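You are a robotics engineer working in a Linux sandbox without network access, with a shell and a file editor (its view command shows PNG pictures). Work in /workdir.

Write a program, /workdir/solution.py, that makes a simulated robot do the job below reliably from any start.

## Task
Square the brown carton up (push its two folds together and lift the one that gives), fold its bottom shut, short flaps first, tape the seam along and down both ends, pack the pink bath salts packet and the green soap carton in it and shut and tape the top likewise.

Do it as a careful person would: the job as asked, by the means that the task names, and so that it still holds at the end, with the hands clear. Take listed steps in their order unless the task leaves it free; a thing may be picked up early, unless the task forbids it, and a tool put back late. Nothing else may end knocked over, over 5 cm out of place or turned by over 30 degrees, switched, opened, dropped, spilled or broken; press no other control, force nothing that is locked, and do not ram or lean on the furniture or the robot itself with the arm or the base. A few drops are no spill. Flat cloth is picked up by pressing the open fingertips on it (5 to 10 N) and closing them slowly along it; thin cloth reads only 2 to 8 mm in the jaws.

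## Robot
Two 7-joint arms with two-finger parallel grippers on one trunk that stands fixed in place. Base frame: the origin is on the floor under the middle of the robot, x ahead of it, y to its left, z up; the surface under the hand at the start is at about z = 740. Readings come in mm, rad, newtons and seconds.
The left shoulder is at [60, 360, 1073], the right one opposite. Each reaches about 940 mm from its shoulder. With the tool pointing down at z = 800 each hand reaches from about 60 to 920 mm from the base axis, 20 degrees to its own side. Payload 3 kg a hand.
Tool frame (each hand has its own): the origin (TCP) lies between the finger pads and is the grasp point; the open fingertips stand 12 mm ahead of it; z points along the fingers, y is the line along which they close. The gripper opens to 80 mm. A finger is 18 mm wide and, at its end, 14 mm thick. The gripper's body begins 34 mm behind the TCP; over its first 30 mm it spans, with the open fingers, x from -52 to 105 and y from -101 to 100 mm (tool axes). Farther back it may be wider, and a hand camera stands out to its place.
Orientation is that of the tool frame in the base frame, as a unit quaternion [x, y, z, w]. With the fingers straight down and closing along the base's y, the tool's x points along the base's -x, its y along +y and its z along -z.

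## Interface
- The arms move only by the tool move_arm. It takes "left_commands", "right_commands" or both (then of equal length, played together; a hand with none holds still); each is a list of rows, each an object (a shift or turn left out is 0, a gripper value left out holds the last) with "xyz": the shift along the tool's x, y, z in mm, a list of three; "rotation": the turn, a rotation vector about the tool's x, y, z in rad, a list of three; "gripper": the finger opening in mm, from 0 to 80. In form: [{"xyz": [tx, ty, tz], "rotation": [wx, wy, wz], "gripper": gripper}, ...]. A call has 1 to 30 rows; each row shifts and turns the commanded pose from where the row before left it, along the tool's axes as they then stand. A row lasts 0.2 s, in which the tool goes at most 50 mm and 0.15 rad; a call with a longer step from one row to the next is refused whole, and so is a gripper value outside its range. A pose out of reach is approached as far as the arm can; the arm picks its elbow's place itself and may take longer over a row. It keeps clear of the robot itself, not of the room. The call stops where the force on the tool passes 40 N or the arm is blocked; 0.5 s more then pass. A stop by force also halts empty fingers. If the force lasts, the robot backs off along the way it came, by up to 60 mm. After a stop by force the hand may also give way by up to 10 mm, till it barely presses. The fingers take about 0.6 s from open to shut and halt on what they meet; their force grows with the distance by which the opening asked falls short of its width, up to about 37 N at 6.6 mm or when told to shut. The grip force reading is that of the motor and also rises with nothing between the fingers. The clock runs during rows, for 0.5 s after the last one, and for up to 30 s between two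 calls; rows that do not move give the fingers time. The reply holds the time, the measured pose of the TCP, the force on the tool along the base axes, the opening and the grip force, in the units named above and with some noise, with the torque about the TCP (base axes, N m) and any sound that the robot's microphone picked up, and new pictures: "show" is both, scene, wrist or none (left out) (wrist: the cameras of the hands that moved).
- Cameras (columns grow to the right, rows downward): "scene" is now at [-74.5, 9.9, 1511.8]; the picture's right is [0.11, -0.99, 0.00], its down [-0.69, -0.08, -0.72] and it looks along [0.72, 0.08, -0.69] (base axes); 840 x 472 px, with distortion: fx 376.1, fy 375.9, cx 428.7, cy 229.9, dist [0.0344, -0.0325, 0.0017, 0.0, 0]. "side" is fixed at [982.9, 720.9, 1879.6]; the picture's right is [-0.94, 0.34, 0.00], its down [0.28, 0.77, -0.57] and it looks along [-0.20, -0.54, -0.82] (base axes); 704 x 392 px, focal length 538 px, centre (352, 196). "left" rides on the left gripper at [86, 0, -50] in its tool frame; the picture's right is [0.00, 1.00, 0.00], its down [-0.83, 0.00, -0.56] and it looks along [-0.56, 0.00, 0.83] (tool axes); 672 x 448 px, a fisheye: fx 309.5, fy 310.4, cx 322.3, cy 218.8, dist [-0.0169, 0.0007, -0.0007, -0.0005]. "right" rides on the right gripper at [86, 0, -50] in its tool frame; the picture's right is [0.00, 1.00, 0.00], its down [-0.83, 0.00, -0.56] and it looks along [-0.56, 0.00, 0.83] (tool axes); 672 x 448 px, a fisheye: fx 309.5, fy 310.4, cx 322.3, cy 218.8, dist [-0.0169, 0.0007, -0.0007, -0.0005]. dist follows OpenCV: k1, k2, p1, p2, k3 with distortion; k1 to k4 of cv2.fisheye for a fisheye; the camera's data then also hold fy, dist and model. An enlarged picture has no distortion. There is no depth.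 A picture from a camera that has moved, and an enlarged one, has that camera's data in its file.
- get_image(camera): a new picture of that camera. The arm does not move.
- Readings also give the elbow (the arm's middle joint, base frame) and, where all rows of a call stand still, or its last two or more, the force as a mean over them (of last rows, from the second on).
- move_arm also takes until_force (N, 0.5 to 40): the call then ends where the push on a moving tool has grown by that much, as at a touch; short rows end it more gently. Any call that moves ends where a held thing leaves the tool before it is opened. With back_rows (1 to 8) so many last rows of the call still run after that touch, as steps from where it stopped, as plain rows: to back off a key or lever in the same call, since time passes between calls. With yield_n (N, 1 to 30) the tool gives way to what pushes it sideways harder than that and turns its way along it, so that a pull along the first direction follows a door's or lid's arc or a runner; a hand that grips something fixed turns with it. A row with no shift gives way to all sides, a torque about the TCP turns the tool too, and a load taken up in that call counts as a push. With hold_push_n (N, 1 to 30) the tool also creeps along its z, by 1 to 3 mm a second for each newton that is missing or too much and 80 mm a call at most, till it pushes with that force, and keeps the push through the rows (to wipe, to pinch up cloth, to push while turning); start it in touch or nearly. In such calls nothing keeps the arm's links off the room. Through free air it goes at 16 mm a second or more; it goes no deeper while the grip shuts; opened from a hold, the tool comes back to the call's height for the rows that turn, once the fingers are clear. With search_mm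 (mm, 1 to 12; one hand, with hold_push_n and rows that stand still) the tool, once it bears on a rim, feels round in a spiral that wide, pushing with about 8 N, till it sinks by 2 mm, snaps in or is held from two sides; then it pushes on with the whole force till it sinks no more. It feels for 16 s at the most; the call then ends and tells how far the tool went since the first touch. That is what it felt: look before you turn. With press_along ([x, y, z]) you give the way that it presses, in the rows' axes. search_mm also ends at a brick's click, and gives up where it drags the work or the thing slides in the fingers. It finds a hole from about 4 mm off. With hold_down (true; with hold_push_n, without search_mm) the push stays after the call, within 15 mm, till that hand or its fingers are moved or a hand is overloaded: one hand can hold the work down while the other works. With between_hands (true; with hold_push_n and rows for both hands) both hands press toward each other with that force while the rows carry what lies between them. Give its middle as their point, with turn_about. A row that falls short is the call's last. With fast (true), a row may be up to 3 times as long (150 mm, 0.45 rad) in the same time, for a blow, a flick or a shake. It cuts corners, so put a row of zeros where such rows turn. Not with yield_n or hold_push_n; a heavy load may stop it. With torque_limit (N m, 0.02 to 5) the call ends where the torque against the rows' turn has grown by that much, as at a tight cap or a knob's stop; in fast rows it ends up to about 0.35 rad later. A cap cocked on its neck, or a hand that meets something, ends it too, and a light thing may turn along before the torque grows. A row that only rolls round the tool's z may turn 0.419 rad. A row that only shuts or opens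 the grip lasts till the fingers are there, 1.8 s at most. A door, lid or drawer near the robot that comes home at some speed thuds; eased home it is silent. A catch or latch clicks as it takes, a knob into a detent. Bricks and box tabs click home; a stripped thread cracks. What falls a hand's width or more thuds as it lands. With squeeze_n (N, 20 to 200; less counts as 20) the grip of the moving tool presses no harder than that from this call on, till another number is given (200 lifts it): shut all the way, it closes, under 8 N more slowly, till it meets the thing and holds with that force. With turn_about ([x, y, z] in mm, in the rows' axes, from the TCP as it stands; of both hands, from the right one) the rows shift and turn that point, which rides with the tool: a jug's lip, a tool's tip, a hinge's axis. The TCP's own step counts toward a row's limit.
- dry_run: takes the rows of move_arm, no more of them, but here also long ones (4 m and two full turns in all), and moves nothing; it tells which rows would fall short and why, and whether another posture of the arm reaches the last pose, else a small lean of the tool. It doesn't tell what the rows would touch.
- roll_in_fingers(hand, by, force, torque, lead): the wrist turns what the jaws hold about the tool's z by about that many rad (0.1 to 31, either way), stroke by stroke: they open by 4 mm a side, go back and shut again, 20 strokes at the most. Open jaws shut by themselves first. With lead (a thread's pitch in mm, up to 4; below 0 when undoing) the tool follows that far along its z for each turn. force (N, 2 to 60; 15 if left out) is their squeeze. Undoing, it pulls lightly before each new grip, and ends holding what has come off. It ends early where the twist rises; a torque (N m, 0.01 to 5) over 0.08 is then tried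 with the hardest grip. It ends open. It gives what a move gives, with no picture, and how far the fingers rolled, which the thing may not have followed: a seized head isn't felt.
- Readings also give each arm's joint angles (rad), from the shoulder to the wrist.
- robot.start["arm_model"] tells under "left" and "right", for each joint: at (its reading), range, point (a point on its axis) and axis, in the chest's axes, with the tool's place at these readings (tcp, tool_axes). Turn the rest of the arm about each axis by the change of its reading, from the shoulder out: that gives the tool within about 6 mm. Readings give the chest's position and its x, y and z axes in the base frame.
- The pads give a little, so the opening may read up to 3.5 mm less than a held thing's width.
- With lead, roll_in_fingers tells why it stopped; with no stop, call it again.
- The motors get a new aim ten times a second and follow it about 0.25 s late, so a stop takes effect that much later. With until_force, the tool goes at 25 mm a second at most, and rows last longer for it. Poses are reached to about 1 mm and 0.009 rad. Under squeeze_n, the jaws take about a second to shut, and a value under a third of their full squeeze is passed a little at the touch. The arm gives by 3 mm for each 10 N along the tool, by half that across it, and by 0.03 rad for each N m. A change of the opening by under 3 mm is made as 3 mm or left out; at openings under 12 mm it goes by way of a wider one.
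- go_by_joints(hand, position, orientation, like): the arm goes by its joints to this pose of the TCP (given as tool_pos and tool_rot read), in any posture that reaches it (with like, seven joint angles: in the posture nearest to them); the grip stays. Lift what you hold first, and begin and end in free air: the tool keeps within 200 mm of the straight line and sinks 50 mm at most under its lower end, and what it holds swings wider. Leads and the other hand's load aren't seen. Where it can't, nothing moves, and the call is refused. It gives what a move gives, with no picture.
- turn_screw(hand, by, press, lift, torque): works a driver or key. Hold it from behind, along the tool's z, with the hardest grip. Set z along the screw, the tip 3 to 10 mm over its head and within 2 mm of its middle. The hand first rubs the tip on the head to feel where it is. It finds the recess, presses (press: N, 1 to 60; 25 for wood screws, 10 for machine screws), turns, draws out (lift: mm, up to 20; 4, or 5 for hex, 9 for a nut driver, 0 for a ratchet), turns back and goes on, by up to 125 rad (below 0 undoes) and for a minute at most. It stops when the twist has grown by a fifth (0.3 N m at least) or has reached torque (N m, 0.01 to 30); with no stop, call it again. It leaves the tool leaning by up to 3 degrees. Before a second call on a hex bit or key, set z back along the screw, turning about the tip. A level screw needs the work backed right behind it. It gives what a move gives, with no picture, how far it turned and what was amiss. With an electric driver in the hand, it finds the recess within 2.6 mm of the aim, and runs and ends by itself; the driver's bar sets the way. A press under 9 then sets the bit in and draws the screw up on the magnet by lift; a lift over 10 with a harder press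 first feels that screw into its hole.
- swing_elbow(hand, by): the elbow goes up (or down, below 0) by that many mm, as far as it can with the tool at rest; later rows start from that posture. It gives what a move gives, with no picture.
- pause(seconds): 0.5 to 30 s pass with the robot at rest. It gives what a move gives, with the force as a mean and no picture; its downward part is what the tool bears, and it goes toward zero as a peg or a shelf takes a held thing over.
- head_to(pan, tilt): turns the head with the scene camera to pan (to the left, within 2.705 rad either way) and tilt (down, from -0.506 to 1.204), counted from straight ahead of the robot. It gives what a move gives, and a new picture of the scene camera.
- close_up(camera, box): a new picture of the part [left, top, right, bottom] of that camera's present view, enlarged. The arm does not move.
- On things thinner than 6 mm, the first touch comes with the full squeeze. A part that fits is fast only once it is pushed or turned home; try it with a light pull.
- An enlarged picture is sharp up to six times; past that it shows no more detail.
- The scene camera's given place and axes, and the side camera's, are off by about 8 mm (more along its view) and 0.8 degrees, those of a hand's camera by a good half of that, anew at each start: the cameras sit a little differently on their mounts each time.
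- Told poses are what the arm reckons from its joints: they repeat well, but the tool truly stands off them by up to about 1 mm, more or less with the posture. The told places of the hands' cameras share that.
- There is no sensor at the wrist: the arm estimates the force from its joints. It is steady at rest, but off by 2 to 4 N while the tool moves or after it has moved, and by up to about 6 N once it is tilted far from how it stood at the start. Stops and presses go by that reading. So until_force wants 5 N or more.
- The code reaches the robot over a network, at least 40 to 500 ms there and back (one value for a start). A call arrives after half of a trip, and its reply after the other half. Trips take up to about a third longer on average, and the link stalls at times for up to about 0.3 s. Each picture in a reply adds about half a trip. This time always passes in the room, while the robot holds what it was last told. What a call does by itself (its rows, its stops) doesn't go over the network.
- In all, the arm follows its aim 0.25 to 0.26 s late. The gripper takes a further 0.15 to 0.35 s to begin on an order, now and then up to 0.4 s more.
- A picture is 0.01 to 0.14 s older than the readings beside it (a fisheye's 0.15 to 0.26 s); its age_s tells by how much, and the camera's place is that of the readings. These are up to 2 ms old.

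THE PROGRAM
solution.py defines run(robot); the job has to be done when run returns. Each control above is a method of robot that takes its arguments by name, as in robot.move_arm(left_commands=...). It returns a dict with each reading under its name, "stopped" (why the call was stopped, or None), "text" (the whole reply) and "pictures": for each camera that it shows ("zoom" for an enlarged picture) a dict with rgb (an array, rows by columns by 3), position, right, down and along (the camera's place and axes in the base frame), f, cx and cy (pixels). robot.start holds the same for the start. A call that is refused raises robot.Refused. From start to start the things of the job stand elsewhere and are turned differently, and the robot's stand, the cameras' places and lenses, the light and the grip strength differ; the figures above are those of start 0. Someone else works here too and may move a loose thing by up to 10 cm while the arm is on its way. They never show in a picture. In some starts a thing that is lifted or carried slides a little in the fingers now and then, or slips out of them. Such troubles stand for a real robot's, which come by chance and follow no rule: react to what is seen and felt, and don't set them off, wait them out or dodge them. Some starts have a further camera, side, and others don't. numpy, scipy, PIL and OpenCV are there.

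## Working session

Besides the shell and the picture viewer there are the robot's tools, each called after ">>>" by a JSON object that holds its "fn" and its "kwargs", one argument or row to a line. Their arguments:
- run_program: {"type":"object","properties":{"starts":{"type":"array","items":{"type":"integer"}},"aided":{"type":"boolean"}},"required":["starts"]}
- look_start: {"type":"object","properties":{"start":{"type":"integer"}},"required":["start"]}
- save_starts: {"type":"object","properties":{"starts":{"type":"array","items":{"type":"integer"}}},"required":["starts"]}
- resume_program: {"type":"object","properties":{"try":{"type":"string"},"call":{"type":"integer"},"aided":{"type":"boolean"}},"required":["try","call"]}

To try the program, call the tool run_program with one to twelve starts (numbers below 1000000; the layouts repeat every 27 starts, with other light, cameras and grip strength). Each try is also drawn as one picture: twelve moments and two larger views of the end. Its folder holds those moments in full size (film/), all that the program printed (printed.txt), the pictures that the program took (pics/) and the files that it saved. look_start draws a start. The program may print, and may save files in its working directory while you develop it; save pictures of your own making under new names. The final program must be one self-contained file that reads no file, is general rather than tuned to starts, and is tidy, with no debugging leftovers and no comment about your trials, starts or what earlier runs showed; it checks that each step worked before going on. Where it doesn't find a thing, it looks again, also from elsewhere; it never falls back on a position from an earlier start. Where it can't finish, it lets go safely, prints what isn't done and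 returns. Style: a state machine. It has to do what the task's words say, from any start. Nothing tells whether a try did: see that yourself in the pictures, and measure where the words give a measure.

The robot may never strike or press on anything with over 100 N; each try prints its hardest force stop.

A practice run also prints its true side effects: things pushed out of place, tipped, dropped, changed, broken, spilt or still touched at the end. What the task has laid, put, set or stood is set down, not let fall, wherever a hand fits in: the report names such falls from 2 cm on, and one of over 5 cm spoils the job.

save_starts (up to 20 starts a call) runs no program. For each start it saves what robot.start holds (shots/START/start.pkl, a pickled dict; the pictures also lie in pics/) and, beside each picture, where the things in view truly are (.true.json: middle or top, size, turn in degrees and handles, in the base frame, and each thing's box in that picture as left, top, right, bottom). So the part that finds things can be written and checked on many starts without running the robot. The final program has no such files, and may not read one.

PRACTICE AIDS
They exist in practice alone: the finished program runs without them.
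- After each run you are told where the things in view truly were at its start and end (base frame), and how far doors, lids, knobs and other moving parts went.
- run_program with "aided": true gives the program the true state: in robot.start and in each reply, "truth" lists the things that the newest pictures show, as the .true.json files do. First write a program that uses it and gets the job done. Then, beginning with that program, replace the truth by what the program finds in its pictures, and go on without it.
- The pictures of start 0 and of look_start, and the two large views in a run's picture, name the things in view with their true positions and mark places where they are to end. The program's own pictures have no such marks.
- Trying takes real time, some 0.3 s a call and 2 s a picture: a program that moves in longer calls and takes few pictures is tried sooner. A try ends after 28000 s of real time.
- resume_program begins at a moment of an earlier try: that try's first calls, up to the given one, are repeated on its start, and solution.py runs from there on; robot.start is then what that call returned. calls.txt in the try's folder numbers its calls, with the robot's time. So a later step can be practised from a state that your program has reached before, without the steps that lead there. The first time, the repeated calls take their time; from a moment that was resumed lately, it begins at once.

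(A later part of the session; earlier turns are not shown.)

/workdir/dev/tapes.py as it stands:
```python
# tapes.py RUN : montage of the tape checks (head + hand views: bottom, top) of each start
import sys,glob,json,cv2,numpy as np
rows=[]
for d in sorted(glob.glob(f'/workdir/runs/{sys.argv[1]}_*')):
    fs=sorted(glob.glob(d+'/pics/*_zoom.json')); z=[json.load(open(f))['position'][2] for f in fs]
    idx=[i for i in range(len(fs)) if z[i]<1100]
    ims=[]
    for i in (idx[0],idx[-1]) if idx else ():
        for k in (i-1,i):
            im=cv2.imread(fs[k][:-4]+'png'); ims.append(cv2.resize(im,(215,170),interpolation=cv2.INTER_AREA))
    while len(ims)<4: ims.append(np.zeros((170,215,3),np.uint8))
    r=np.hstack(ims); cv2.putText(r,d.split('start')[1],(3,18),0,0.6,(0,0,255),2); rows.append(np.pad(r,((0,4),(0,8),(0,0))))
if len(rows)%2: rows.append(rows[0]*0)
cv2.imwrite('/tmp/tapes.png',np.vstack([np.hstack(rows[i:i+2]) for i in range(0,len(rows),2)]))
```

View /tmp/tapes.png

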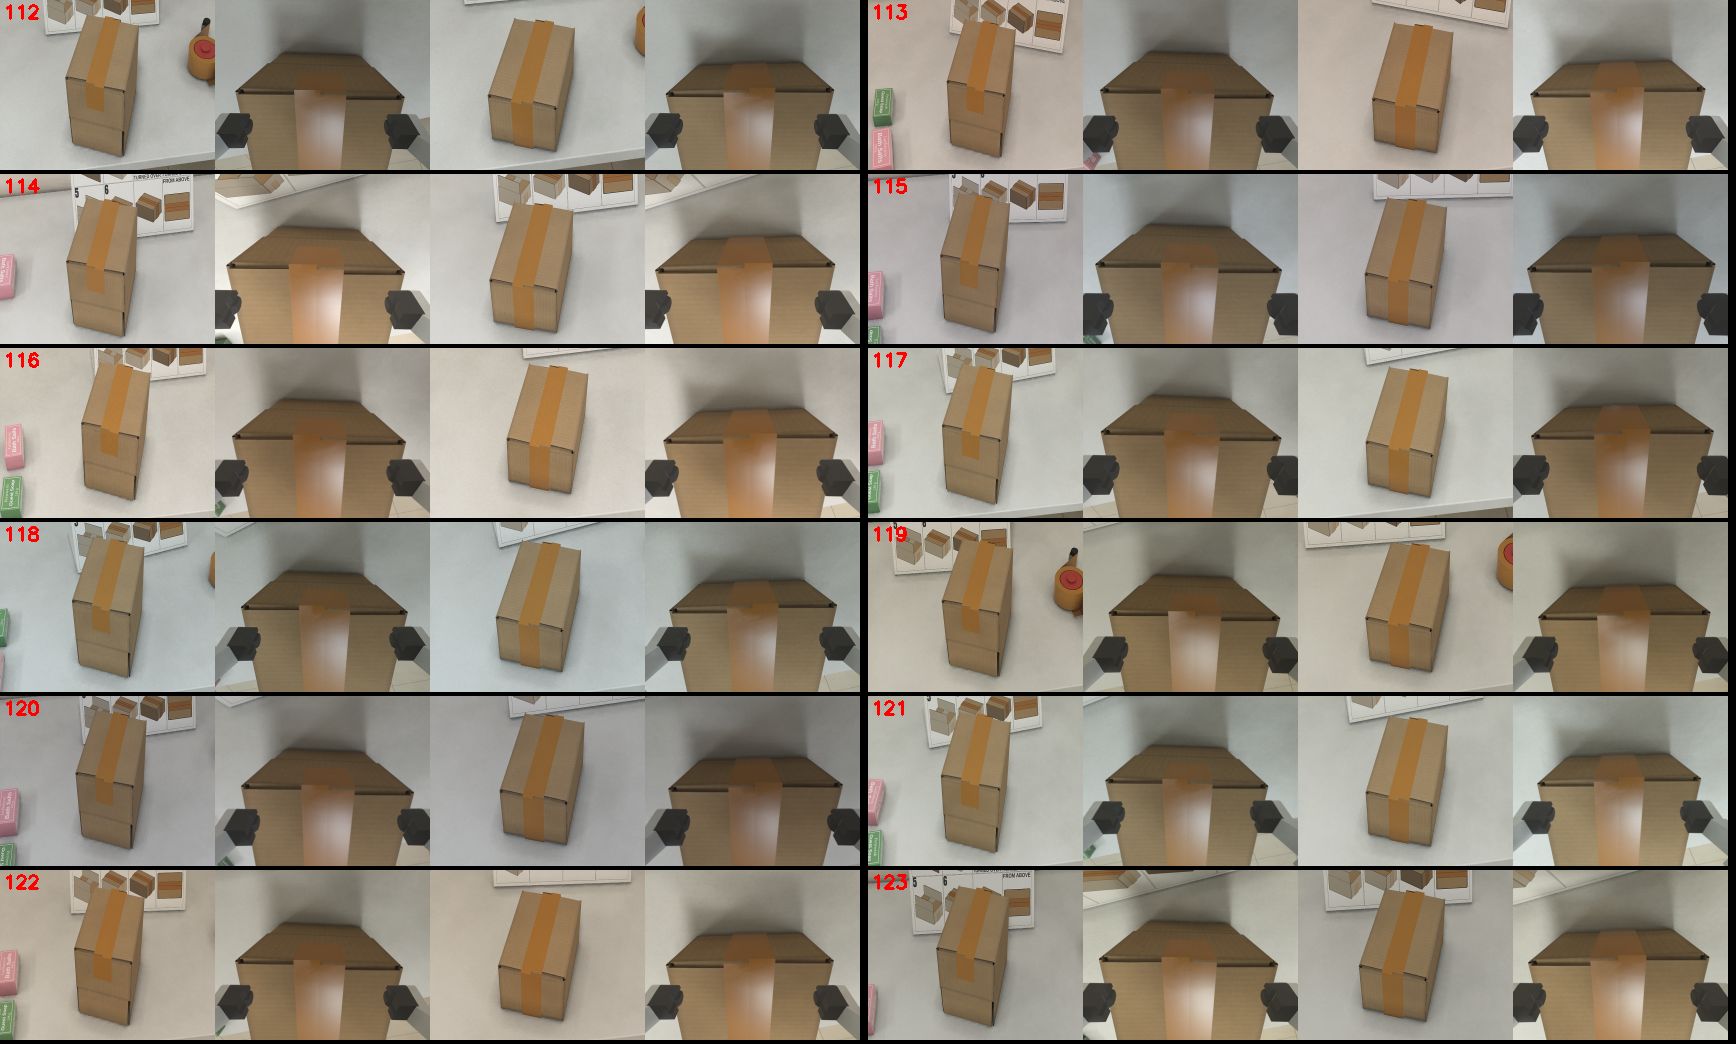

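>>> {"fn": "run_program", "kwargs": {
  "starts": [124,125,126,40571,123457,250003,333331,471913,582011,690007,777781,901237]
}}

```text
start 124: the program ran to its end; ended at 692 s after 305 calls; force stops 0; side effects: none; picture: runs/096_start124/film.png
truly, at the start (base frame, mm): brown carton middle [642.0, -52.0, 742.0], turned -75.0 degrees; pink bath salts packet middle [797.0, 136.0, 761.0], turned 127.0 degrees; brown carton inside top [599.0, -64.0, 818.0], turned -75.0 degrees; green soap carton middle [593.0, 172.0, 756.0], turned 41.0 degrees; brown carton back bottom flap middle [596.0, -220.0, 751.0], turned to 0.0 degrees (shut 90.0, open 0.0); brown carton back wall middle [681.0, -197.0, 751.0], turned to 178.0 degrees (shut 90.0, open 0.0); brown carton front bottom flap middle [557.0, -75.0, 742.0], turned to 0.0 degrees (shut 90.0, open 0.0); brown carton left bottom flap middle [553.0, -45.0, 748.0], turned to 0.0 degrees (shut 90.0, open 0.0); brown carton back top flap middle [767.0, -174.0, 751.0], turned to 0.0 degrees (shut 90.0, open 0.0); brown carton left wall middle [635.0, -23.0, 748.0], turned to 2.0 degrees (shut 90.0, open 0.0); brown carton front top flap middle [728.0, -29.0, 742.0], turned to 0.0 degrees (shut 90.0, open 0.0); brown carton left top flap middle [717.0, -1.0, 748.0], turned to 0.0 degrees (shut 90.0, open 0.0); red tape gun middle [753.0, -522.0, 769.0], turned -6.0 degrees
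truly, at the end (base frame, mm): brown carton middle [659.0, -151.0, 792.0], turned 160.0 degrees; pink bath salts packet middle [686.0, -66.0, 764.0], turned -110.0 degrees; brown carton inside top [685.0, -78.0, 748.0], turned 160.0 degrees; green soap carton middle [686.0, -64.0, 801.0], turned 70.0 degrees
truly, parts that move: brown carton back bottom flap turns from 90 (shut) to 0 (open) degrees: 0 at the start, 0 to 90.4 on the way, 90 at the end; brown carton back wall turns from 90 (shut) to 0 (open) degrees: 178 at the start, 45 to 178 on the way, 92.6 at the end; brown carton front bottom flap turns from 90 (shut) to 0 (open) degrees: 0 at the start, -2.1 to 90.3 on the way, 90 at the end; brown carton left bottom flap turns from 90 (shut) to 0 (open) degrees: 0 at the start, 0 to 157.5 on the way, 89.7 at the end; brown carton back top flap turns from 90 (shut) to 0 (open) degrees: 0 at the start, -53.6 to 90.4 on the way, 90.4 at the end; brown carton left wall turns from 90 (shut) to 0 (open) degrees: 2 at the start, 2 to 135 on the way, 87.4 at the end; brown carton front top flap turns from 90 (shut) to 0 (open) degrees: 0 at the start, -53.9 to 90.4 on the way, 90.3 at the end; brown carton left top flap turns from 90 (shut) to 0 (open) degrees: 0 at the start, -24.7 to 160.4 on the way, 91.7 at the end
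tape: 213 mm along the seam, 62 and 62 mm down the ends
pack: the arm was stopped: stopped in row 5 (left hand): the force on the tool changed by as much as was asked; the commanded pose now lies on the row's line, as far along as the tool got
tape: 213 mm along the seam, 90 and 90 mm down the ends
The carton is packed, and taped at the bottom and the top.

start 125: the program ran to its end; ended at 681 s after 298 calls; force stops 0; side effects: none; picture: runs/096_start125/film.png
truly, at the start (base frame, mm): brown carton middle [681.0, -138.0, 742.0], turned -128.0 degrees; pink bath salts packet middle [705.0, 87.0, 761.0], turned 105.0 degrees; brown carton inside top [646.0, -110.0, 818.0], turned -128.0 degrees; green soap carton middle [552.0, 119.0, 756.0], turned -49.0 degrees; brown carton back bottom flap middle [519.0, -201.0, 751.0], turned to 0.0 degrees (shut 90.0, open 0.0); brown carton right bottom flap middle [503.0, -227.0, 744.0], turned to -0.0 degrees (shut 90.0, open 0.0); brown carton back wall middle [588.0, -256.0, 751.0], turned to 178.0 degrees (shut 90.0, open 0.0); brown carton right wall middle [570.0, -279.0, 744.0], turned to 2.0 degrees (shut 90.0, open 0.0); brown carton back top flap middle [658.0, -310.0, 751.0], turned to 0.0 degrees (shut 90.0, open 0.0); brown carton front bottom flap middle [611.0, -83.0, 742.0], turned to 0.0 degrees (shut 90.0, open 0.0); brown carton right top flap middle [637.0, -332.0, 744.0], turned to -0.0 degrees (shut 90.0, open 0.0); brown carton left bottom flap middle [633.0, -62.0, 748.0], turned to 0.0 degrees (shut 90.0, open 0.0); brown carton left wall middle [700.0, -114.0, 748.0], turned to 2.0 degrees (shut 90.0, open 0.0); brown carton front top flap middle [751.0, -193.0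, 742.0], turned to 0.0 degrees (shut 90.0, open 0.0); brown carton left top flap middle [766.0, -166.0, 748.0], turned to 0.0 degrees (shut 90.0, open 0.0)
truly, at the end (base frame, mm): brown carton middle [660.0, -184.0, 792.0], turned 160.0 degrees; pink bath salts packet middle [684.0, -101.0, 764.0], turned -110.0 degrees; brown carton inside top [686.0, -112.0, 748.0], turned 160.0 degrees; green soap carton middle [686.0, -98.0, 801.0], turned 70.0 degrees
truly, parts that move: brown carton back bottom flap turns from 90 (shut) to 0 (open) degrees: 0 at the start, 0 to 90.4 on the way, 90 at the end; brown carton right bottom flap turns from 90 (shut) to 0 (open) degrees: -0 at the start, -0 to 158.4 on the way, 89.7 at the end; brown carton back wall turns from 90 (shut) to 0 (open) degrees: 178 at the start, 45 to 178 on the way, 92.6 at the end; brown carton right wall turns from 90 (shut) to 0 (open) degrees: 2 at the start, 2 to 135 on the way, 87.4 at the end; brown carton back top flap turns from 90 (shut) to 0 (open) degrees: 0 at the start, -54.7 to 90.4 on the way, 90.4 at the end; brown carton front bottom flap turns from 90 (shut) to 0 (open) degrees: 0 at the start, -1.9 to 90.4 on the way, 90 at the end; brown carton right top flap turns from 90 (shut) to 0 (open) degrees: -0 at the start, -25.4 to 160.7 on the way, 91.7 at the end; brown carton left bottom flap turns from 90 (shut) to 0 (open) degrees: 0 at the start, 0 to 160.5 on the way, 89.7 at the end
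tape: 213 mm along the seam, 62 and 62 mm down the ends
tape: 213 mm along the seam, 90 and 90 mm down the ends
The carton is packed, and taped at the bottom and the top.

start 126: the program ran to its end; ended at 700 s after 296 calls; force stops 0; side effects: none; picture: runs/096_start126/film.png
truly, at the start (base frame, mm): brown carton middle [589.0, -203.0, 742.0], turned -115.0 degrees; pink bath salts packet middle [650.0, 37.0, 761.0], turned -58.0 degrees; brown carton inside top [548.0, -184.0, 818.0], turned -115.0 degrees; green soap carton middle [549.0, 26.0, 756.0], turned -84.0 degrees; brown carton back bottom flap middle [445.0, -301.0, 751.0], turned to 0.0 degrees (shut 90.0, open 0.0); brown carton back wall middle [526.0, -339.0, 751.0], turned to 178.0 degrees (shut 90.0, open 0.0); brown carton front bottom flap middle [508.0, -165.0, 742.0], turned to 0.0 degrees (shut 90.0, open 0.0); brown carton left bottom flap middle [524.0, -140.0, 748.0], turned to 0.0 degrees (shut 90.0, open 0.0); brown carton left wall middle [601.0, -175.0, 748.0], turned to 2.0 degrees (shut 90.0, open 0.0); brown carton back top flap middle [606.0, -376.0, 751.0], turned to 0.0 degrees (shut 90.0, open 0.0); brown carton front top flap middle [669.0, -240.0, 742.0], turned to 0.0 degrees (shut 90.0, open 0.0); brown carton left top flap middle [678.0, -211.0, 748.0], turned to 0.0 degrees (shut 90.0, open 0.0); red tape gun middle [624.0, -537.0, 769.0], turned 14.0 degrees
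truly, at the end (base frame, mm): brown carton middle [659.0, -152.0, 792.0], turned 160.0 degrees; pink bath salts packet middle [687.0, -68.0, 764.0], turned 70.0 degrees; brown carton inside top [686.0, -80.0, 748.0], turned 160.0 degrees; green soap carton middle [688.0, -65.0, 801.0], turned 70.0 degrees; red tape gun middle [626.0, -537.0, 769.0], turned 14.0 degrees
truly, parts that move: brown carton back bottom flap turns from 90 (shut) to 0 (open) degrees: 0 at the start, 0 to 90.4 on the way, 90 at the end; brown carton back wall turns from 90 (shut) to 0 (open) degrees: 178 at the start, 45 to 178 on the way, 92.5 at the end; brown carton front bottom flap turns from 90 (shut) to 0 (open) degrees: 0 at the start, -1.8 to 90.4 on the way, 90 at the end; brown carton left bottom flap turns from 90 (shut) to 0 (open) degrees: 0 at the start, 0 to 161 on the way, 89.7 at the end; brown carton left wall turns from 90 (shut) to 0 (open) degrees: 2 at the start, 2 to 135 on the way, 87.5 at the end; brown carton back top flap turns from 90 (shut) to 0 (open) degrees: 0 at the start, -54.3 to 90.4 on the way, 90.4 at the end; brown carton front top flap turns from 90 (shut) to 0 (open) degrees: 0 at the start, -54.8 to 90.4 on the way, 90.3 at the end; brown carton left top flap turns from 90 (shut) to 0 (open) degrees: 0 at the start, -25.4 to 160.5 on the way, 91.9 at the end
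tape: 213 mm along the seam, 62 and 62 mm down the ends
tape: 213 mm along the seam, 90 and 90 mm down the ends
The carton is packed, and taped at the bottom and the top.

start 40571: the program ran to its end; ended at 696 s after 309 calls; force stops 0; side effects: none; picture: runs/096_start40571/film.png
truly, at the start (base frame, mm): brown carton middle [681.0, -138.0, 742.0], turned -128.0 degrees; pink bath salts packet middle [705.0, 87.0, 761.0], turned 105.0 degrees; brown carton inside top [646.0, -110.0, 818.0], turned -128.0 degrees; green soap carton middle [552.0, 119.0, 756.0], turned -49.0 degrees; brown carton right bottom flap middle [503.0, -227.0, 744.0], turned to -0.0 degrees (shut 90.0, open 0.0); brown carton back bottom flap middle [519.0, -201.0, 751.0], turned to 0.0 degrees (shut 90.0, open 0.0); brown carton right wall middle [570.0, -279.0, 744.0], turned to 2.0 degrees (shut 90.0, open 0.0); brown carton back wall middle [588.0, -256.0, 751.0], turned to 178.0 degrees (shut 90.0, open 0.0); brown carton right top flap middle [637.0, -332.0, 744.0], turned to -0.0 degrees (shut 90.0, open 0.0); brown carton back top flap middle [658.0, -310.0, 751.0], turned to 0.0 degrees (shut 90.0, open 0.0); brown carton front bottom flap middle [611.0, -83.0, 742.0], turned to 0.0 degrees (shut 90.0, open 0.0); brown carton left bottom flap middle [633.0, -62.0, 748.0], turned to 0.0 degrees (shut 90.0, open 0.0); brown carton left wall middle [700.0, -114.0, 748.0], turned to 2.0 degrees (shut 90.0, open 0.0); brown carton front top flap middle [751.0, -193.0, 742.0], turned to 0.0 degrees (shut 90.0, open 0.0); brown carton left top flap middle [766.0, -166.0, 748.0], turned to 0.0 degrees (shut 90.0, open 0.0)
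truly, at the end (base frame, mm): brown carton middle [657.0, -185.0, 792.0], turned 160.0 degrees; pink bath salts packet middle [684.0, -100.0, 764.0], turned -110.0 degrees; brown carton inside top [684.0, -113.0, 748.0], turned 160.0 degrees; green soap carton middle [685.0, -97.0, 801.0], turned 68.0 degrees
truly, parts that move: brown carton right bottom flap turns from 90 (shut) to 0 (open) degrees: -0 at the start, -0 to 159.4 on the way, 89.7 at the end; brown carton back bottom flap turns from 90 (shut) to 0 (open) degrees: 0 at the start, 0 to 90.4 on the way, 90 at the end; brown carton right wall turns from 90 (shut) to 0 (open) degrees: 2 at the start, 2 to 135 on the way, 87.5 at the end; brown carton back wall turns from 90 (shut) to 0 (open) degrees: 178 at the start, 45 to 178 on the way, 92.5 at the end; brown carton right top flap turns from 90 (shut) to 0 (open) degrees: -0 at the start, -25.6 to 160.7 on the way, 91.9 at the end; brown carton back top flap turns from 90 (shut) to 0 (open) degrees: 0 at the start, -54.8 to 90.4 on the way, 90.4 at the end; brown carton front bottom flap turns from 90 (shut) to 0 (open) degrees: 0 at the start, -2.4 to 90.4 on the way, 90 at the end; brown carton left bottom flap turns from 90 (shut) to 0 (open) degrees: 0 at the start, 0 to 159.8 on the way, 89.7 at the end
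tape: 213 mm along the seam, 62 and 62 mm down the ends
pack: the fingers did not close on the green packet
tape: 213 mm along the seam, 90 and 90 mm down the ends
The carton is packed, and taped at the bottom and the top.

start 123457: the program ran to its end; ended at 842 s after 319 calls; force stops 0; side effects: none; picture: runs/096_start123457/film.png
truly, at the start (base frame, mm): brown carton middle [706.0, -154.0, 742.0], turned -117.0 degrees; pink bath salts packet middle [747.0, 141.0, 761.0], turned -121.0 degrees; brown carton inside top [666.0, -134.0, 818.0], turned -117.0 degrees; green soap carton middle [862.0, 55.0, 756.0], turned 90.0 degrees; brown carton back bottom flap middle [559.0, -248.0, 751.0], turned to 0.0 degrees (shut 90.0, open 0.0); brown carton right bottom flap middle [549.0, -277.0, 744.0], turned to -0.0 degrees (shut 90.0, open 0.0); brown carton back wall middle [638.0, -288.0, 751.0], turned to 178.0 degrees (shut 90.0, open 0.0); brown carton front bottom flap middle [626.0, -115.0, 742.0], turned to 0.0 degrees (shut 90.0, open 0.0); brown carton left bottom flap middle [643.0, -89.0, 748.0], turned to 0.0 degrees (shut 90.0, open 0.0); brown carton left wall middle [719.0, -128.0, 748.0], turned to 2.0 degrees (shut 90.0, open 0.0); brown carton back top flap middle [718.0, -328.0, 751.0], turned to 0.0 degrees (shut 90.0, open 0.0); brown carton front top flap middle [785.0, -194.0, 742.0], turned to 0.0 degrees (shut 90.0, open 0.0); brown carton left top flap middle [795.0, -166.0, 748.0], turned to 0.0 degrees (shut 90.0, open 0.0)
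truly, at the end (base frame, mm): brown carton middle [659.0, -199.0, 792.0], turned 160.0 degrees; pink bath salts packet middle [686.0, -116.0, 764.0], turned -110.0 degrees; brown carton inside top [684.0, -126.0, 748.0], turned 160.0 degrees; green soap carton middle [684.0, -114.0, 801.0], turned -109.0 degrees
truly, parts that move: brown carton back bottom flap turns from 90 (shut) to 0 (open) degrees: 0 at the start, 0 to 90.4 on the way, 90 at the end; brown carton right bottom flap turns from 90 (shut) to 0 (open) degrees: -0 at the start, -0 to 161.2 on the way, 89.7 at the end; brown carton back wall turns from 90 (shut) to 0 (open) degrees: 178 at the start, 45 to 178 on the way, 92.5 at the end; brown carton front bottom flap turns from 90 (shut) to 0 (open) degrees: 0 at the start, -2 to 90.4 on the way, 90 at the end; brown carton left bottom flap turns from 90 (shut) to 0 (open) degrees: 0 at the start, 0 to 158.9 on the way, 89.7 at the end; brown carton left wall turns from 90 (shut) to 0 (open) degrees: 2 at the start, 2 to 135 on the way, 87.5 at the end; brown carton back top flap turns from 90 (shut) to 0 (open) degrees: 0 at the start, -54.7 to 90.4 on the way, 90.4 at the end; brown carton front top flap turns from 90 (shut) to 0 (open) degrees: 0 at the start, -54.6 to 90.4 on the way, 90.3 at the end
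tape: 213 mm along the seam, 62 and 62 mm down the ends
tape: 213 mm along the seam, 90 and 90 mm down the ends
The carton is packed, and taped at the bottom and the top.

start 250003: the program ran to its end; ended at 673 s after 309 calls; force stops 0; side effects: none; picture: runs/096_start250003/film.png
truly, at the start (base frame, mm): brown carton middle [712.0, -150.0, 742.0], turned -74.0 degrees; pink bath salts packet middle [691.0, 49.0, 761.0], turned -5.0 degrees; brown carton inside top [669.0, -162.0, 818.0], turned -74.0 degrees; green soap carton middle [669.0, 196.0, 756.0], turned 24.0 degrees; brown carton back bottom flap middle [668.0, -319.0, 751.0], turned to 0.0 degrees (shut 90.0, open 0.0); brown carton right bottom flap middle [680.0, -347.0, 744.0], turned to -0.0 degrees (shut 90.0, open 0.0); brown carton front bottom flap middle [627.0, -175.0, 742.0], turned to 0.0 degrees (shut 90.0, open 0.0); brown carton left bottom flap middle [622.0, -145.0, 748.0], turned to 0.0 degrees (shut 90.0, open 0.0); brown carton back wall middle [753.0, -294.0, 751.0], turned to 178.0 degrees (shut 90.0, open 0.0); brown carton right wall middle [762.0, -324.0, 744.0], turned to 2.0 degrees (shut 90.0, open 0.0); brown carton left wall middle [704.0, -121.0, 748.0], turned to 2.0 degrees (shut 90.0, open 0.0)
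truly, at the end (base frame, mm): brown carton middle [660.0, -144.0, 792.0], turned 160.0 degrees; pink bath salts packet middle [686.0, -59.0, 764.0], turned 70.0 degrees; brown carton inside top [686.0, -72.0, 748.0], turned 160.0 degrees; green soap carton middle [688.0, -58.0, 801.0], turned 70.0 degrees
truly, parts that move: brown carton back bottom flap turns from 90 (shut) to 0 (open) degrees: 0 at the start, 0 to 90.4 on the way, 90 at the end; brown carton right bottom flap turns from 90 (shut) to 0 (open) degrees: -0 at the start, -0 to 159.5 on the way, 89.7 at the end; brown carton front bottom flap turns from 90 (shut) to 0 (open) degrees: 0 at the start, -1.7 to 90.3 on the way, 90 at the end; brown carton left bottom flap turns from 90 (shut) to 0 (open) degrees: 0 at the start, 0 to 156.6 on the way, 89.7 at the end; brown carton back wall turns from 90 (shut) to 0 (open) degrees: 178 at the start, 45 to 178 on the way, 92.5 at the end; brown carton right wall turns from 90 (shut) to 0 (open) degrees: 2 at the start, 2 to 135 on the way, 87.5 at the end; brown carton left wall turns from 90 (shut) to 0 (open) degrees: 2 at the start, 2 to 135 on the way, 87.4 at the end; brown carton left top flap turns from 90 (shut) to 0 (open) degrees: 0 at the start, -26.1 to 159.1 on the way, 90.6 at the end
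tape: 213 mm along the seam, 62 and 62 mm down the ends
pack: the arm was stopped: stopped in row 5 (left hand): the force on the tool changed by as much as was asked; the commanded pose now lies on the row's line, as far along as the tool got
tape: 213 mm along the seam, 90 and 90 mm down the ends
The carton is packed, and taped at the bottom and the top.

start 333331: the program ran to its end; ended at 745 s after 305 calls; force stops 0; side effects: none; picture: runs/096_start333331/film.png
truly, at the start (base frame, mm): brown carton middle [642.0, -52.0, 742.0], turned -75.0 degrees; pink bath salts packet middle [797.0, 136.0, 761.0], turned 127.0 degrees; brown carton inside top [599.0, -64.0, 818.0], turned -75.0 degrees; green soap carton middle [593.0, 172.0, 756.0], turned 41.0 degrees; brown carton back bottom flap middle [596.0, -220.0, 751.0], turned to 0.0 degrees (shut 90.0, open 0.0); brown carton back wall middle [681.0, -197.0, 751.0], turned to 178.0 degrees (shut 90.0, open 0.0); brown carton front bottom flap middle [557.0, -75.0, 742.0], turned to 0.0 degrees (shut 90.0, open 0.0); brown carton left bottom flap middle [553.0, -45.0, 748.0], turned to 0.0 degrees (shut 90.0, open 0.0); brown carton back top flap middle [767.0, -174.0, 751.0], turned to 0.0 degrees (shut 90.0, open 0.0); brown carton left wall middle [635.0, -23.0, 748.0], turned to 2.0 degrees (shut 90.0, open 0.0); brown carton left top flap middle [717.0, -1.0, 748.0], turned to 0.0 degrees (shut 90.0, open 0.0); brown carton front top flap middle [728.0, -29.0, 742.0], turned to 0.0 degrees (shut 90.0, open 0.0); red tape gun middle [753.0, -522.0, 769.0], turned -6.0 degrees
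truly, at the end (base frame, mm): brown carton middle [658.0, -152.0, 792.0], turned 160.0 degrees; pink bath salts packet middle [685.0, -67.0, 764.0], turned -110.0 degrees; brown carton inside top [684.0, -80.0, 748.0], turned 160.0 degrees; green soap carton middle [686.0, -66.0, 801.0], turned 70.0 degrees
truly, parts that move: brown carton back bottom flap turns from 90 (shut) to 0 (open) degrees: 0 at the start, 0 to 90.4 on the way, 90 at the end; brown carton back wall turns from 90 (shut) to 0 (open) degrees: 178 at the start, 45 to 178 on the way, 92.6 at the end; brown carton front bottom flap turns from 90 (shut) to 0 (open) degrees: 0 at the start, -1.6 to 90.3 on the way, 90 at the end; brown carton left bottom flap turns from 90 (shut) to 0 (open) degrees: 0 at the start, 0 to 157.9 on the way, 89.7 at the end; brown carton back top flap turns from 90 (shut) to 0 (open) degrees: 0 at the start, -54.5 to 90.4 on the way, 90.4 at the end; brown carton left wall turns from 90 (shut) to 0 (open) degrees: 2 at the start, 2 to 135 on the way, 87.4 at the end; brown carton left top flap turns from 90 (shut) to 0 (open) degrees: 0 at the start, -24.7 to 158.5 on the way, 90.9 at the end; brown carton front top flap turns from 90 (shut) to 0 (open) degrees: 0 at the start, -54.4 to 90.4 on the way, 90.3 at the end
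clear_space: the arm was stopped: stopped in row 5 (left hand): the force on the tool changed by as much as was asked; the commanded pose now lies on the row's line, as far along as the tool got
tape: 213 mm along the seam, 62 and 62 mm down the ends
tape: 213 mm along the seam, 90 and 90 mm down the ends
The carton is packed, and taped at the bottom and the top.

start 471913: the program ran to its end; ended at 730 s after 327 calls; force stops 0; side effects: none; picture: runs/096_start471913/film.png
truly, at the start (base frame, mm): brown carton middle [719.0, -186.0, 742.0], turned -97.0 degrees; pink bath salts packet middle [777.0, 55.0, 761.0], turned -148.0 degrees; brown carton inside top [674.0, -181.0, 818.0], turned -97.0 degrees; green soap carton middle [614.0, 80.0, 756.0], turned -21.0 degrees; brown carton back bottom flap middle [612.0, -324.0, 751.0], turned to 0.0 degrees (shut 90.0, open 0.0); brown carton right bottom flap middle [612.0, -354.0, 744.0], turned to -0.0 degrees (shut 90.0, open 0.0); brown carton back wall middle [700.0, -335.0, 751.0], turned to 178.0 degrees (shut 90.0, open 0.0); brown carton front bottom flap middle [630.0, -175.0, 742.0], turned to 0.0 degrees (shut 90.0, open 0.0); brown carton back top flap middle [788.0, -346.0, 751.0], turned to 0.0 degrees (shut 90.0, open 0.0); brown carton left bottom flap middle [638.0, -146.0, 748.0], turned to 0.0 degrees (shut 90.0, open 0.0); red tape gun middle [687.0, -602.0, 769.0], turned 31.0 degrees; brown carton left wall middle [722.0, -156.0, 748.0], turned to 2.0 degrees (shut 90.0, open 0.0); brown carton front top flap middle [807.0, -197.0, 742.0], turned to 0.0 degrees (shut 90.0, open 0.0); brown carton left top flap middle [807.0, -167.0, 748.0], turned to 0.0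 degrees (shut 90.0, open 0.0)
truly, at the end (base frame, mm): brown carton middle [659.0, -201.0, 792.0], turned 160.0 degrees; pink bath salts packet middle [685.0, -116.0, 764.0], turned -110.0 degrees; brown carton inside top [685.0, -129.0, 748.0], turned 160.0 degrees; green soap carton middle [686.0, -115.0, 801.0], turned 70.0 degrees
truly, parts that move: brown carton back bottom flap turns from 90 (shut) to 0 (open) degrees: 0 at the start, 0 to 90.4 on the way, 90 at the end; brown carton right bottom flap turns from 90 (shut) to 0 (open) degrees: -0 at the start, -0 to 160.2 on the way, 89.7 at the end; brown carton back wall turns from 90 (shut) to 0 (open) degrees: 178 at the start, 45 to 178 on the way, 92.6 at the end; brown carton front bottom flap turns from 90 (shut) to 0 (open) degrees: 0 at the start, -2.2 to 90.4 on the way, 90 at the end; brown carton back top flap turns from 90 (shut) to 0 (open) degrees: 0 at the start, -54.7 to 90.4 on the way, 90.4 at the end; brown carton left bottom flap turns from 90 (shut) to 0 (open) degrees: 0 at the start, 0 to 160.7 on the way, 89.7 at the end; brown carton left wall turns from 90 (shut) to 0 (open) degrees: 2 at the start, 2 to 135 on the way, 87.4 at the end; brown carton front top flap turns from 90 (shut) to 0 (open) degrees: 0 at the start, -55.2 to 90.4 on the way, 90.3 at the end
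tape: 213 mm along the seam, 62 and 62 mm down the ends
pack: the held thing has slipped out of the fingers
pack: the held thing has slipped out of the fingers
tape: 213 mm along the seam, 90 and 90 mm down the ends
The carton is packed, and taped at the bottom and the top.

start 582011: the program ran to its end; ended at 680 s after 312 calls; force stops 0; side effects: none; picture: runs/096_start582011/film.png
truly, at the start (base frame, mm): brown carton middle [709.0, -189.0, 742.0], turned -79.0 degrees; pink bath salts packet middle [810.0, 132.0, 761.0], turned 109.0 degrees; brown carton inside top [665.0, -197.0, 818.0], turned -79.0 degrees; green soap carton middle [629.0, 41.0, 756.0], turned -71.0 degrees; brown carton left bottom flap middle [620.0, -175.0, 748.0], turned to 0.0 degrees (shut 90.0, open 0.0); brown carton front bottom flap middle [621.0, -205.0, 742.0], turned to 0.0 degrees (shut 90.0, open 0.0); brown carton back bottom flap middle [649.0, -352.0, 751.0], turned to 0.0 degrees (shut 90.0, open 0.0); brown carton right bottom flap middle [658.0, -381.0, 744.0], turned to -0.0 degrees (shut 90.0, open 0.0); brown carton left wall middle [703.0, -159.0, 748.0], turned to 2.0 degrees (shut 90.0, open 0.0); brown carton back wall middle [736.0, -336.0, 751.0], turned to 178.0 degrees (shut 90.0, open 0.0)
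truly, at the end (base frame, mm): brown carton middle [659.0, -200.0, 792.0], turned 160.0 degrees; pink bath salts packet middle [685.0, -115.0, 764.0], turned -110.0 degrees; brown carton inside top [685.0, -128.0, 748.0], turned 160.0 degrees; green soap carton middle [687.0, -115.0, 801.0], turned 70.0 degrees
truly, parts that move: brown carton left bottom flap turns from 90 (shut) to 0 (open) degrees: 0 at the start, 0 to 160.6 on the way, 89.7 at the end; brown carton front bottom flap turns from 90 (shut) to 0 (open) degrees: 0 at the start, -1.4 to 90.4 on the way, 90 at the end; brown carton back bottom flap turns from 90 (shut) to 0 (open) degrees: 0 at the start, 0 to 90.4 on the way, 90 at the end; brown carton right bottom flap turns from 90 (shut) to 0 (open) degrees: -0 at the start, -0 to 159.5 on the way, 89.7 at the end; brown carton left wall turns from 90 (shut) to 0 (open) degrees: 2 at the start, 2 to 135 on the way, 87.5 at the end; brown carton back wall turns from 90 (shut) to 0 (open) degrees: 178 at the start, 45 to 178 on the way, 92.5 at the end; brown carton left top flap turns from 90 (shut) to 0 (open) degrees: 0 at the start, -24.8 to 157.9 on the way, 90.7 at the end; brown carton front top flap turns from 90 (shut) to 0 (open) degrees: 0 at the start, -53.4 to 90.4 on the way, 90.3 at the end
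tape: 213 mm along the seam, 62 and 62 mm down the ends
pack: the held thing has slipped out of the fingers
tape: 213 mm along the seam, 90 and 90 mm down the ends
The carton is packed, and taped at the bottom and the top.

start 690007: the program ran to its end; ended at 663 s after 297 calls; force stops 0; side effects: none; picture: runs/096_start690007/film.png
truly, at the start (base frame, mm): brown carton middle [634.0, -224.0, 742.0], turned -87.0 degrees; pink bath salts packet middle [833.0, 138.0, 761.0], turned 56.0 degrees; brown carton inside top [589.0, -226.0, 818.0], turned -87.0 degrees; green soap carton middle [715.0, 94.0, 756.0], turned 107.0 degrees; brown carton back bottom flap middle [552.0, -378.0, 751.0], turned to 0.0 degrees (shut 90.0, open 0.0); brown carton back wall middle [641.0, -374.0, 751.0], turned to 178.0 degrees (shut 90.0, open 0.0); brown carton front bottom flap middle [545.0, -229.0, 742.0], turned to 0.0 degrees (shut 90.0, open 0.0); brown carton left bottom flap middle [547.0, -198.0, 748.0], turned to 0.0 degrees (shut 90.0, open 0.0); brown carton back top flap middle [730.0, -370.0, 751.0], turned to 0.0 degrees (shut 90.0, open 0.0); brown carton left wall middle [632.0, -194.0, 748.0], turned to 2.0 degrees (shut 90.0, open 0.0); brown carton front top flap middle [722.0, -220.0, 742.0], turned to 0.0 degrees (shut 90.0, open 0.0); brown carton left top flap middle [717.0, -190.0, 748.0], turned to 0.0 degrees (shut 90.0, open 0.0)
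truly, at the end (base frame, mm): brown carton middle [659.0, -199.0, 792.0], turned 160.0 degrees; pink bath salts packet middle [685.0, -113.0, 764.0], turned 70.0 degrees; brown carton inside top [685.0, -127.0, 748.0], turned 160.0 degrees; green soap carton middle [686.0, -114.0, 801.0], turned -109.0 degrees
truly, parts that move: brown carton back bottom flap turns from 90 (shut) to 0 (open) degrees: 0 at the start, 0 to 90.4 on the way, 90 at the end; brown carton back wall turns from 90 (shut) to 0 (open) degrees: 178 at the start, 45 to 178 on the way, 92.6 at the end; brown carton front bottom flap turns from 90 (shut) to 0 (open) degrees: 0 at the start, -1.2 to 90.3 on the way, 90 at the end; brown carton left bottom flap turns from 90 (shut) to 0 (open) degrees: 0 at the start, 0 to 156.7 on the way, 89.7 at the end; brown carton back top flap turns from 90 (shut) to 0 (open) degrees: 0 at the start, -54.2 to 90.4 on the way, 90.3 at the end; brown carton left wall turns from 90 (shut) to 0 (open) degrees: 2 at the start, 2 to 135 on the way, 87.4 at the end; brown carton front top flap turns from 90 (shut) to 0 (open) degrees: 0 at the start, -55.6 to 90.4 on the way, 90.3 at the end; brown carton left top flap turns from 90 (shut) to 0 (open) degrees: 0 at the start, -25.2 to 160.1 on the way, 91.4 at the end
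tape: 213 mm along the seam, 62 and 62 mm down the ends
tape: 213 mm along the seam, 90 and 90 mm down the ends
The carton is packed, and taped at the bottom and the top.

start 777781: the program ran to its end; ended at 699 s after 298 calls; force stops 0; side effects: none; picture: runs/096_start777781/film.png
truly, at the start (base frame, mm): brown carton middle [657.0, -44.0, 742.0], turned -80.0 degrees; pink bath salts packet middle [800.0, 167.0, 761.0], turned 73.0 degrees; brown carton inside top [613.0, -52.0, 818.0], turned -80.0 degrees; green soap carton middle [666.0, 152.0, 756.0], turned -123.0 degrees; brown carton back bottom flap middle [595.0, -207.0, 751.0], turned to 0.0 degrees (shut 90.0, open 0.0); brown carton right bottom flap middle [604.0, -236.0, 744.0], turned to -0.0 degrees (shut 90.0, open 0.0); brown carton back wall middle [682.0, -192.0, 751.0], turned to 178.0 degrees (shut 90.0, open 0.0); brown carton front bottom flap middle [569.0, -59.0, 742.0], turned to 0.0 degrees (shut 90.0, open 0.0); brown carton right wall middle [687.0, -222.0, 744.0], turned to 2.0 degrees (shut 90.0, open 0.0); brown carton left bottom flap middle [568.0, -29.0, 748.0], turned to 0.0 degrees (shut 90.0, open 0.0); brown carton left wall middle [652.0, -14.0, 748.0], turned to 2.0 degrees (shut 90.0, open 0.0); brown carton back top flap middle [770.0, -177.0, 751.0], turned to 0.0 degrees (shut 90.0, open 0.0); brown carton right top flap middle [771.0, -207.0, 744.0], turned to -0.0 degrees (shut 90.0, open 0.0); brown carton front top flap middle [744.0, -29.0, 742.0], turned to 0.0 degrees (shut 90.0, open 0.0); brown carton left top flap middle [736.0, 0.0, 748.0], turned to 0.0 degrees (shut 90.0, open 0.0); red tape gun middle [773.0, -456.0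, 769.0], turned -2.0 degrees
truly, at the end (base frame, mm): brown carton middle [659.0, -145.0, 792.0], turned 160.0 degrees; pink bath salts packet middle [685.0, -60.0, 764.0], turned 70.0 degrees; brown carton inside top [685.0, -73.0, 748.0], turned 160.0 degrees; green soap carton middle [687.0, -59.0, 801.0], turned -110.0 degrees
truly, parts that move: brown carton back bottom flap turns from 90 (shut) to 0 (open) degrees: 0 at the start, 0 to 90.4 on the way, 90 at the end; brown carton right bottom flap turns from 90 (shut) to 0 (open) degrees: -0 at the start, -0 to 158.3 on the way, 89.7 at the end; brown carton back wall turns from 90 (shut) to 0 (open) degrees: 178 at the start, 45 to 178 on the way, 92.6 at the end; brown carton front bottom flap turns from 90 (shut) to 0 (open) degrees: 0 at the start, 0 to 90.3 on the way, 90 at the end; brown carton right wall turns from 90 (shut) to 0 (open) degrees: 2 at the start, 2 to 135 on the way, 87.4 at the end; brown carton left bottom flap turns from 90 (shut) to 0 (open) degrees: 0 at the start, 0 to 158.4 on the way, 89.7 at the end; brown carton left wall turns from 90 (shut) to 0 (open) degrees: 2 at the start, 2 to 135 on the way, 87.4 at the end; brown carton back top flap turns from 90 (shut) to 0 (open) degrees: 0 at the start, -54.4 to 90.4 on the way, 90.4 at the end
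tape: 213 mm along the seam, 62 and 62 mm down the ends
tape: 213 mm along the seam, 90 and 90 mm down the ends
The carton is packed, and taped at the bottom and the top.

start 901237: the program ran to its end; ended at 689 s after 299 calls; force stops 0; side effects: none; picture: runs/096_start901237/film.png
truly, at the start (base frame, mm): brown carton middle [755.0, -25.0, 742.0], turned -90.0 degrees; pink bath salts packet middle [612.0, 196.0, 761.0], turned -114.0 degrees; brown carton inside top [710.0, -25.0, 818.0], turned -90.0 degrees; green soap carton middle [752.0, 138.0, 756.0], turned -98.0 degrees; brown carton back bottom flap middle [666.0, -175.0, 751.0], turned to 0.0 degrees (shut 90.0, open 0.0); brown carton right bottom flap middle [670.0, -205.0, 744.0], turned to -0.0 degrees (shut 90.0, open 0.0); brown carton back wall middle [755.0, -175.0, 751.0], turned to 178.0 degrees (shut 90.0, open 0.0); brown carton front bottom flap middle [666.0, -25.0, 742.0], turned to 0.0 degrees (shut 90.0, open 0.0); brown carton left bottom flap middle [670.0, 5.0, 748.0], turned to 0.0 degrees (shut 90.0, open 0.0); brown carton left wall middle [755.0, 5.0, 748.0], turned to 2.0 degrees (shut 90.0, open 0.0); brown carton back top flap middle [844.0, -175.0, 751.0], turned to 0.0 degrees (shut 90.0, open 0.0); brown carton front top flap middle [844.0, -25.0, 742.0], turned to 0.0 degrees (shut 90.0, open 0.0); brown carton left top flap middle [840.0, 5.0, 748.0], turned to 0.0 degrees (shut 90.0, open 0.0); red tape gun middle [794.0, -436.0, 769.0], turned 10.0 degrees
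truly, at the end (base frame, mm): brown carton middle [680.0, -143.0, 792.0], turned 160.0 degrees; pink bath salts packet middle [707.0, -60.0, 764.0], turned -111.0 degrees; brown carton inside top [707.0, -71.0, 748.0], turned 160.0 degrees; green soap carton middle [709.0, -57.0, 801.0], turned -110.0 degrees
truly, parts that move: brown carton back bottom flap turns from 90 (shut) to 0 (open) degrees: 0 at the start, 0 to 90.3 on the way, 90 at the end; brown carton right bottom flap turns from 90 (shut) to 0 (open) degrees: -0 at the start, -0 to 158.5 on the way, 89.7 at the end; brown carton back wall turns from 90 (shut) to 0 (open) degrees: 178 at the start, 45 to 178 on the way, 92.6 at the end; brown carton front bottom flap turns from 90 (shut) to 0 (open) degrees: 0 at the start, 0 to 90.3 on the way, 90 at the end; brown carton left bottom flap turns from 90 (shut) to 0 (open) degrees: 0 at the start, 0 to 157.7 on the way, 89.7 at the end; brown carton left wall turns from 90 (shut) to 0 (open) degrees: 2 at the start, 2 to 135 on the way, 87.4 at the end; brown carton back top flap turns from 90 (shut) to 0 (open) degrees: 0 at the start, -53.7 to 90.4 on the way, 90.3 at the end; brown carton front top flap turns from 90 (shut) to 0 (open) degrees: 0 at the start, -53.4 to 90.4 on the way, 90.3 at the end
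tape: 213 mm along the seam, 62 and 62 mm down the ends
tape: 213 mm along the seam, 90 and 90 mm down the ends
The carton is packed, and taped at the bottom and the top.
```

```bash
cd /workdir/dev; cmp /workdir/solution.py /workdir/solution_095.py.bak && echo same; python3 tapes.py 096; ls -la /tmp/tapes.png; wc -l /workdir/solution.py
```

```text
same
-rw-r--r-- 1 agent agent 2211929 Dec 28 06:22 /tmp/tapes.png
1748 /workdir/solution.py
```

View /tmp/tapes.png

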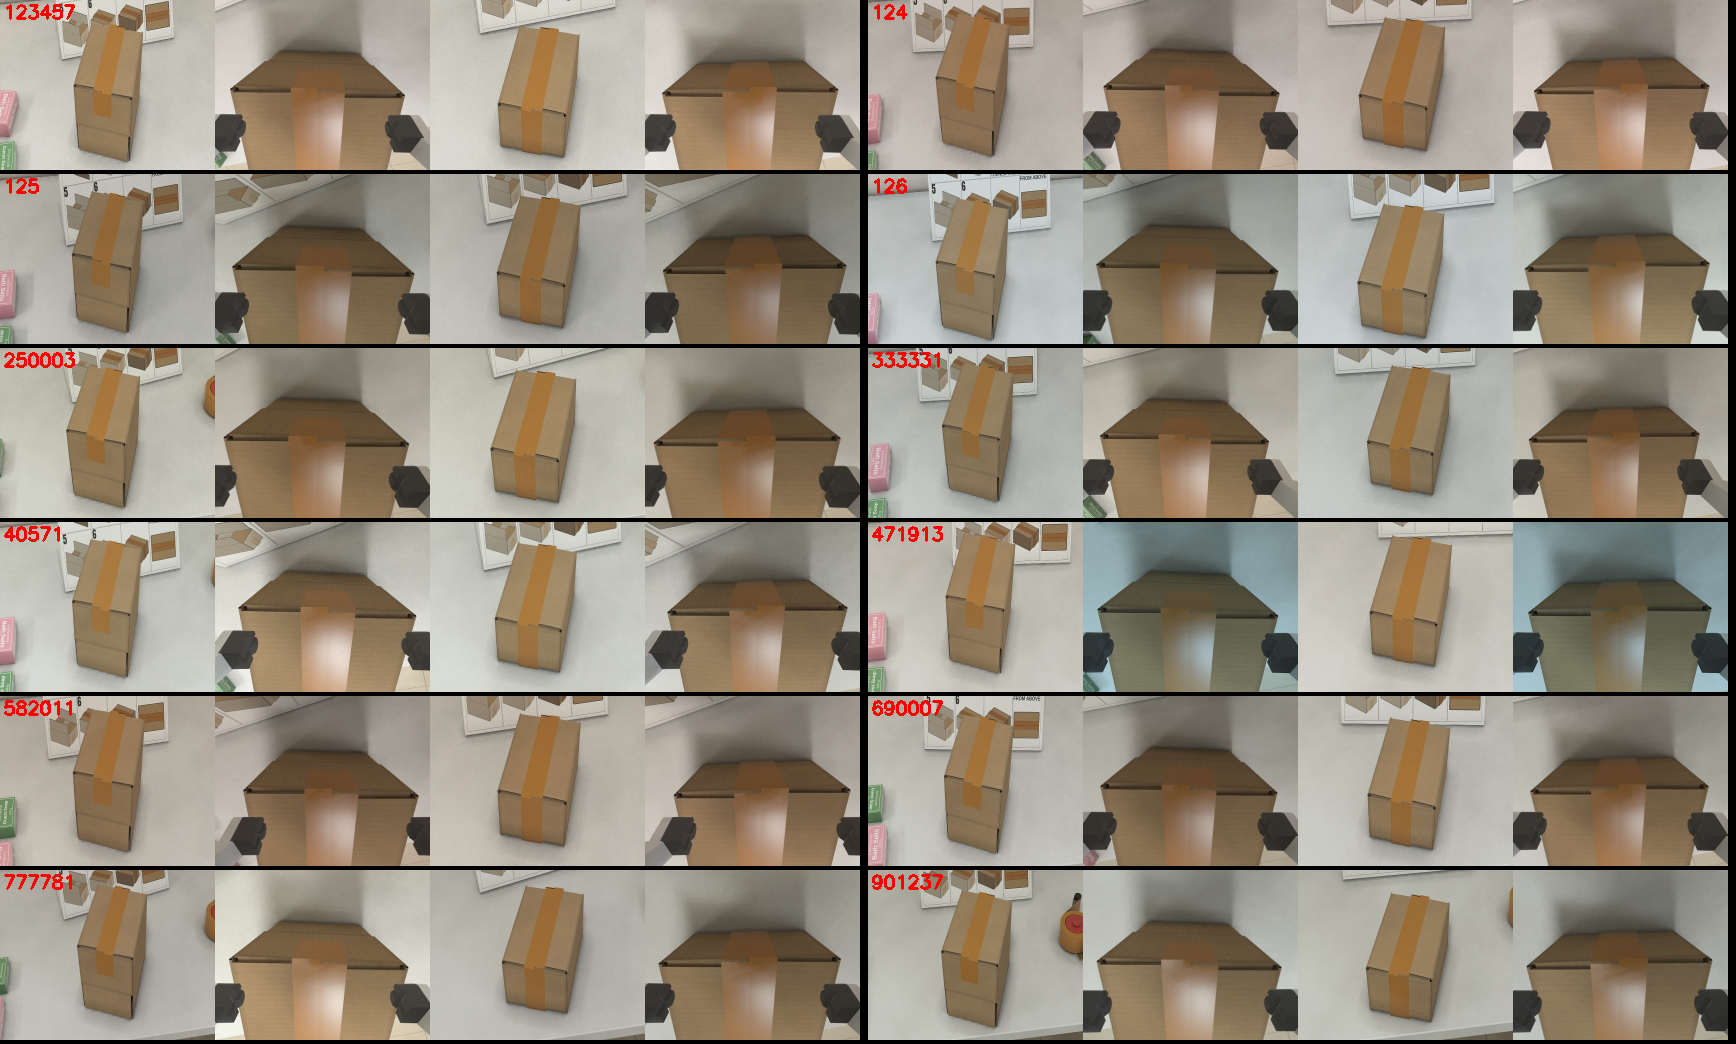

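```bash
cd /workdir; cat dev/tapes.py; ls; ls -d */ | head -30
```

```text
# tapes.py RUN : montage of the tape checks (head + hand views: bottom, top) of each start
import sys,glob,json,cv2,numpy as np
rows=[]
for d in sorted(glob.glob(f'/workdir/runs/{sys.argv[1]}_*')):
    fs=sorted(glob.glob(d+'/pics/*_zoom.json')); z=[json.load(open(f))['position'][2] for f in fs]
    idx=[i for i in range(len(fs)) if z[i]<1100]
    ims=[]
    for i in (idx[0],idx[-1]) if idx else ():
        for k in (i-1,i):
            im=cv2.imread(fs[k][:-4]+'png'); ims.append(cv2.resize(im,(215,170),interpolation=cv2.INTER_AREA))
    while len(ims)<4: ims.append(np.zeros((170,215,3),np.uint8))
    r=np.hstack(ims); cv2.putText(r,d.split('start')[1],(3,18),0,0.6,(0,0,255),2); rows.append(np.pad(r,((0,4),(0,8),(0,0))))
if len(rows)%2: rows.append(rows[0]*0)
cv2.imwrite('/tmp/tapes.png',np.vstack([np.hstack(rows[i:i+2]) for i in range(0,len(rows),2)]))
__pycache__
dev
dev_bak_077
dev_bak_088
pics
runs
shots
solution.py
solution_089.py.bak
solution_095.py.bak
start0
__pycache__/
dev/
dev_bak_077/
dev_bak_088/
pics/
runs/
shots/
start0/
```

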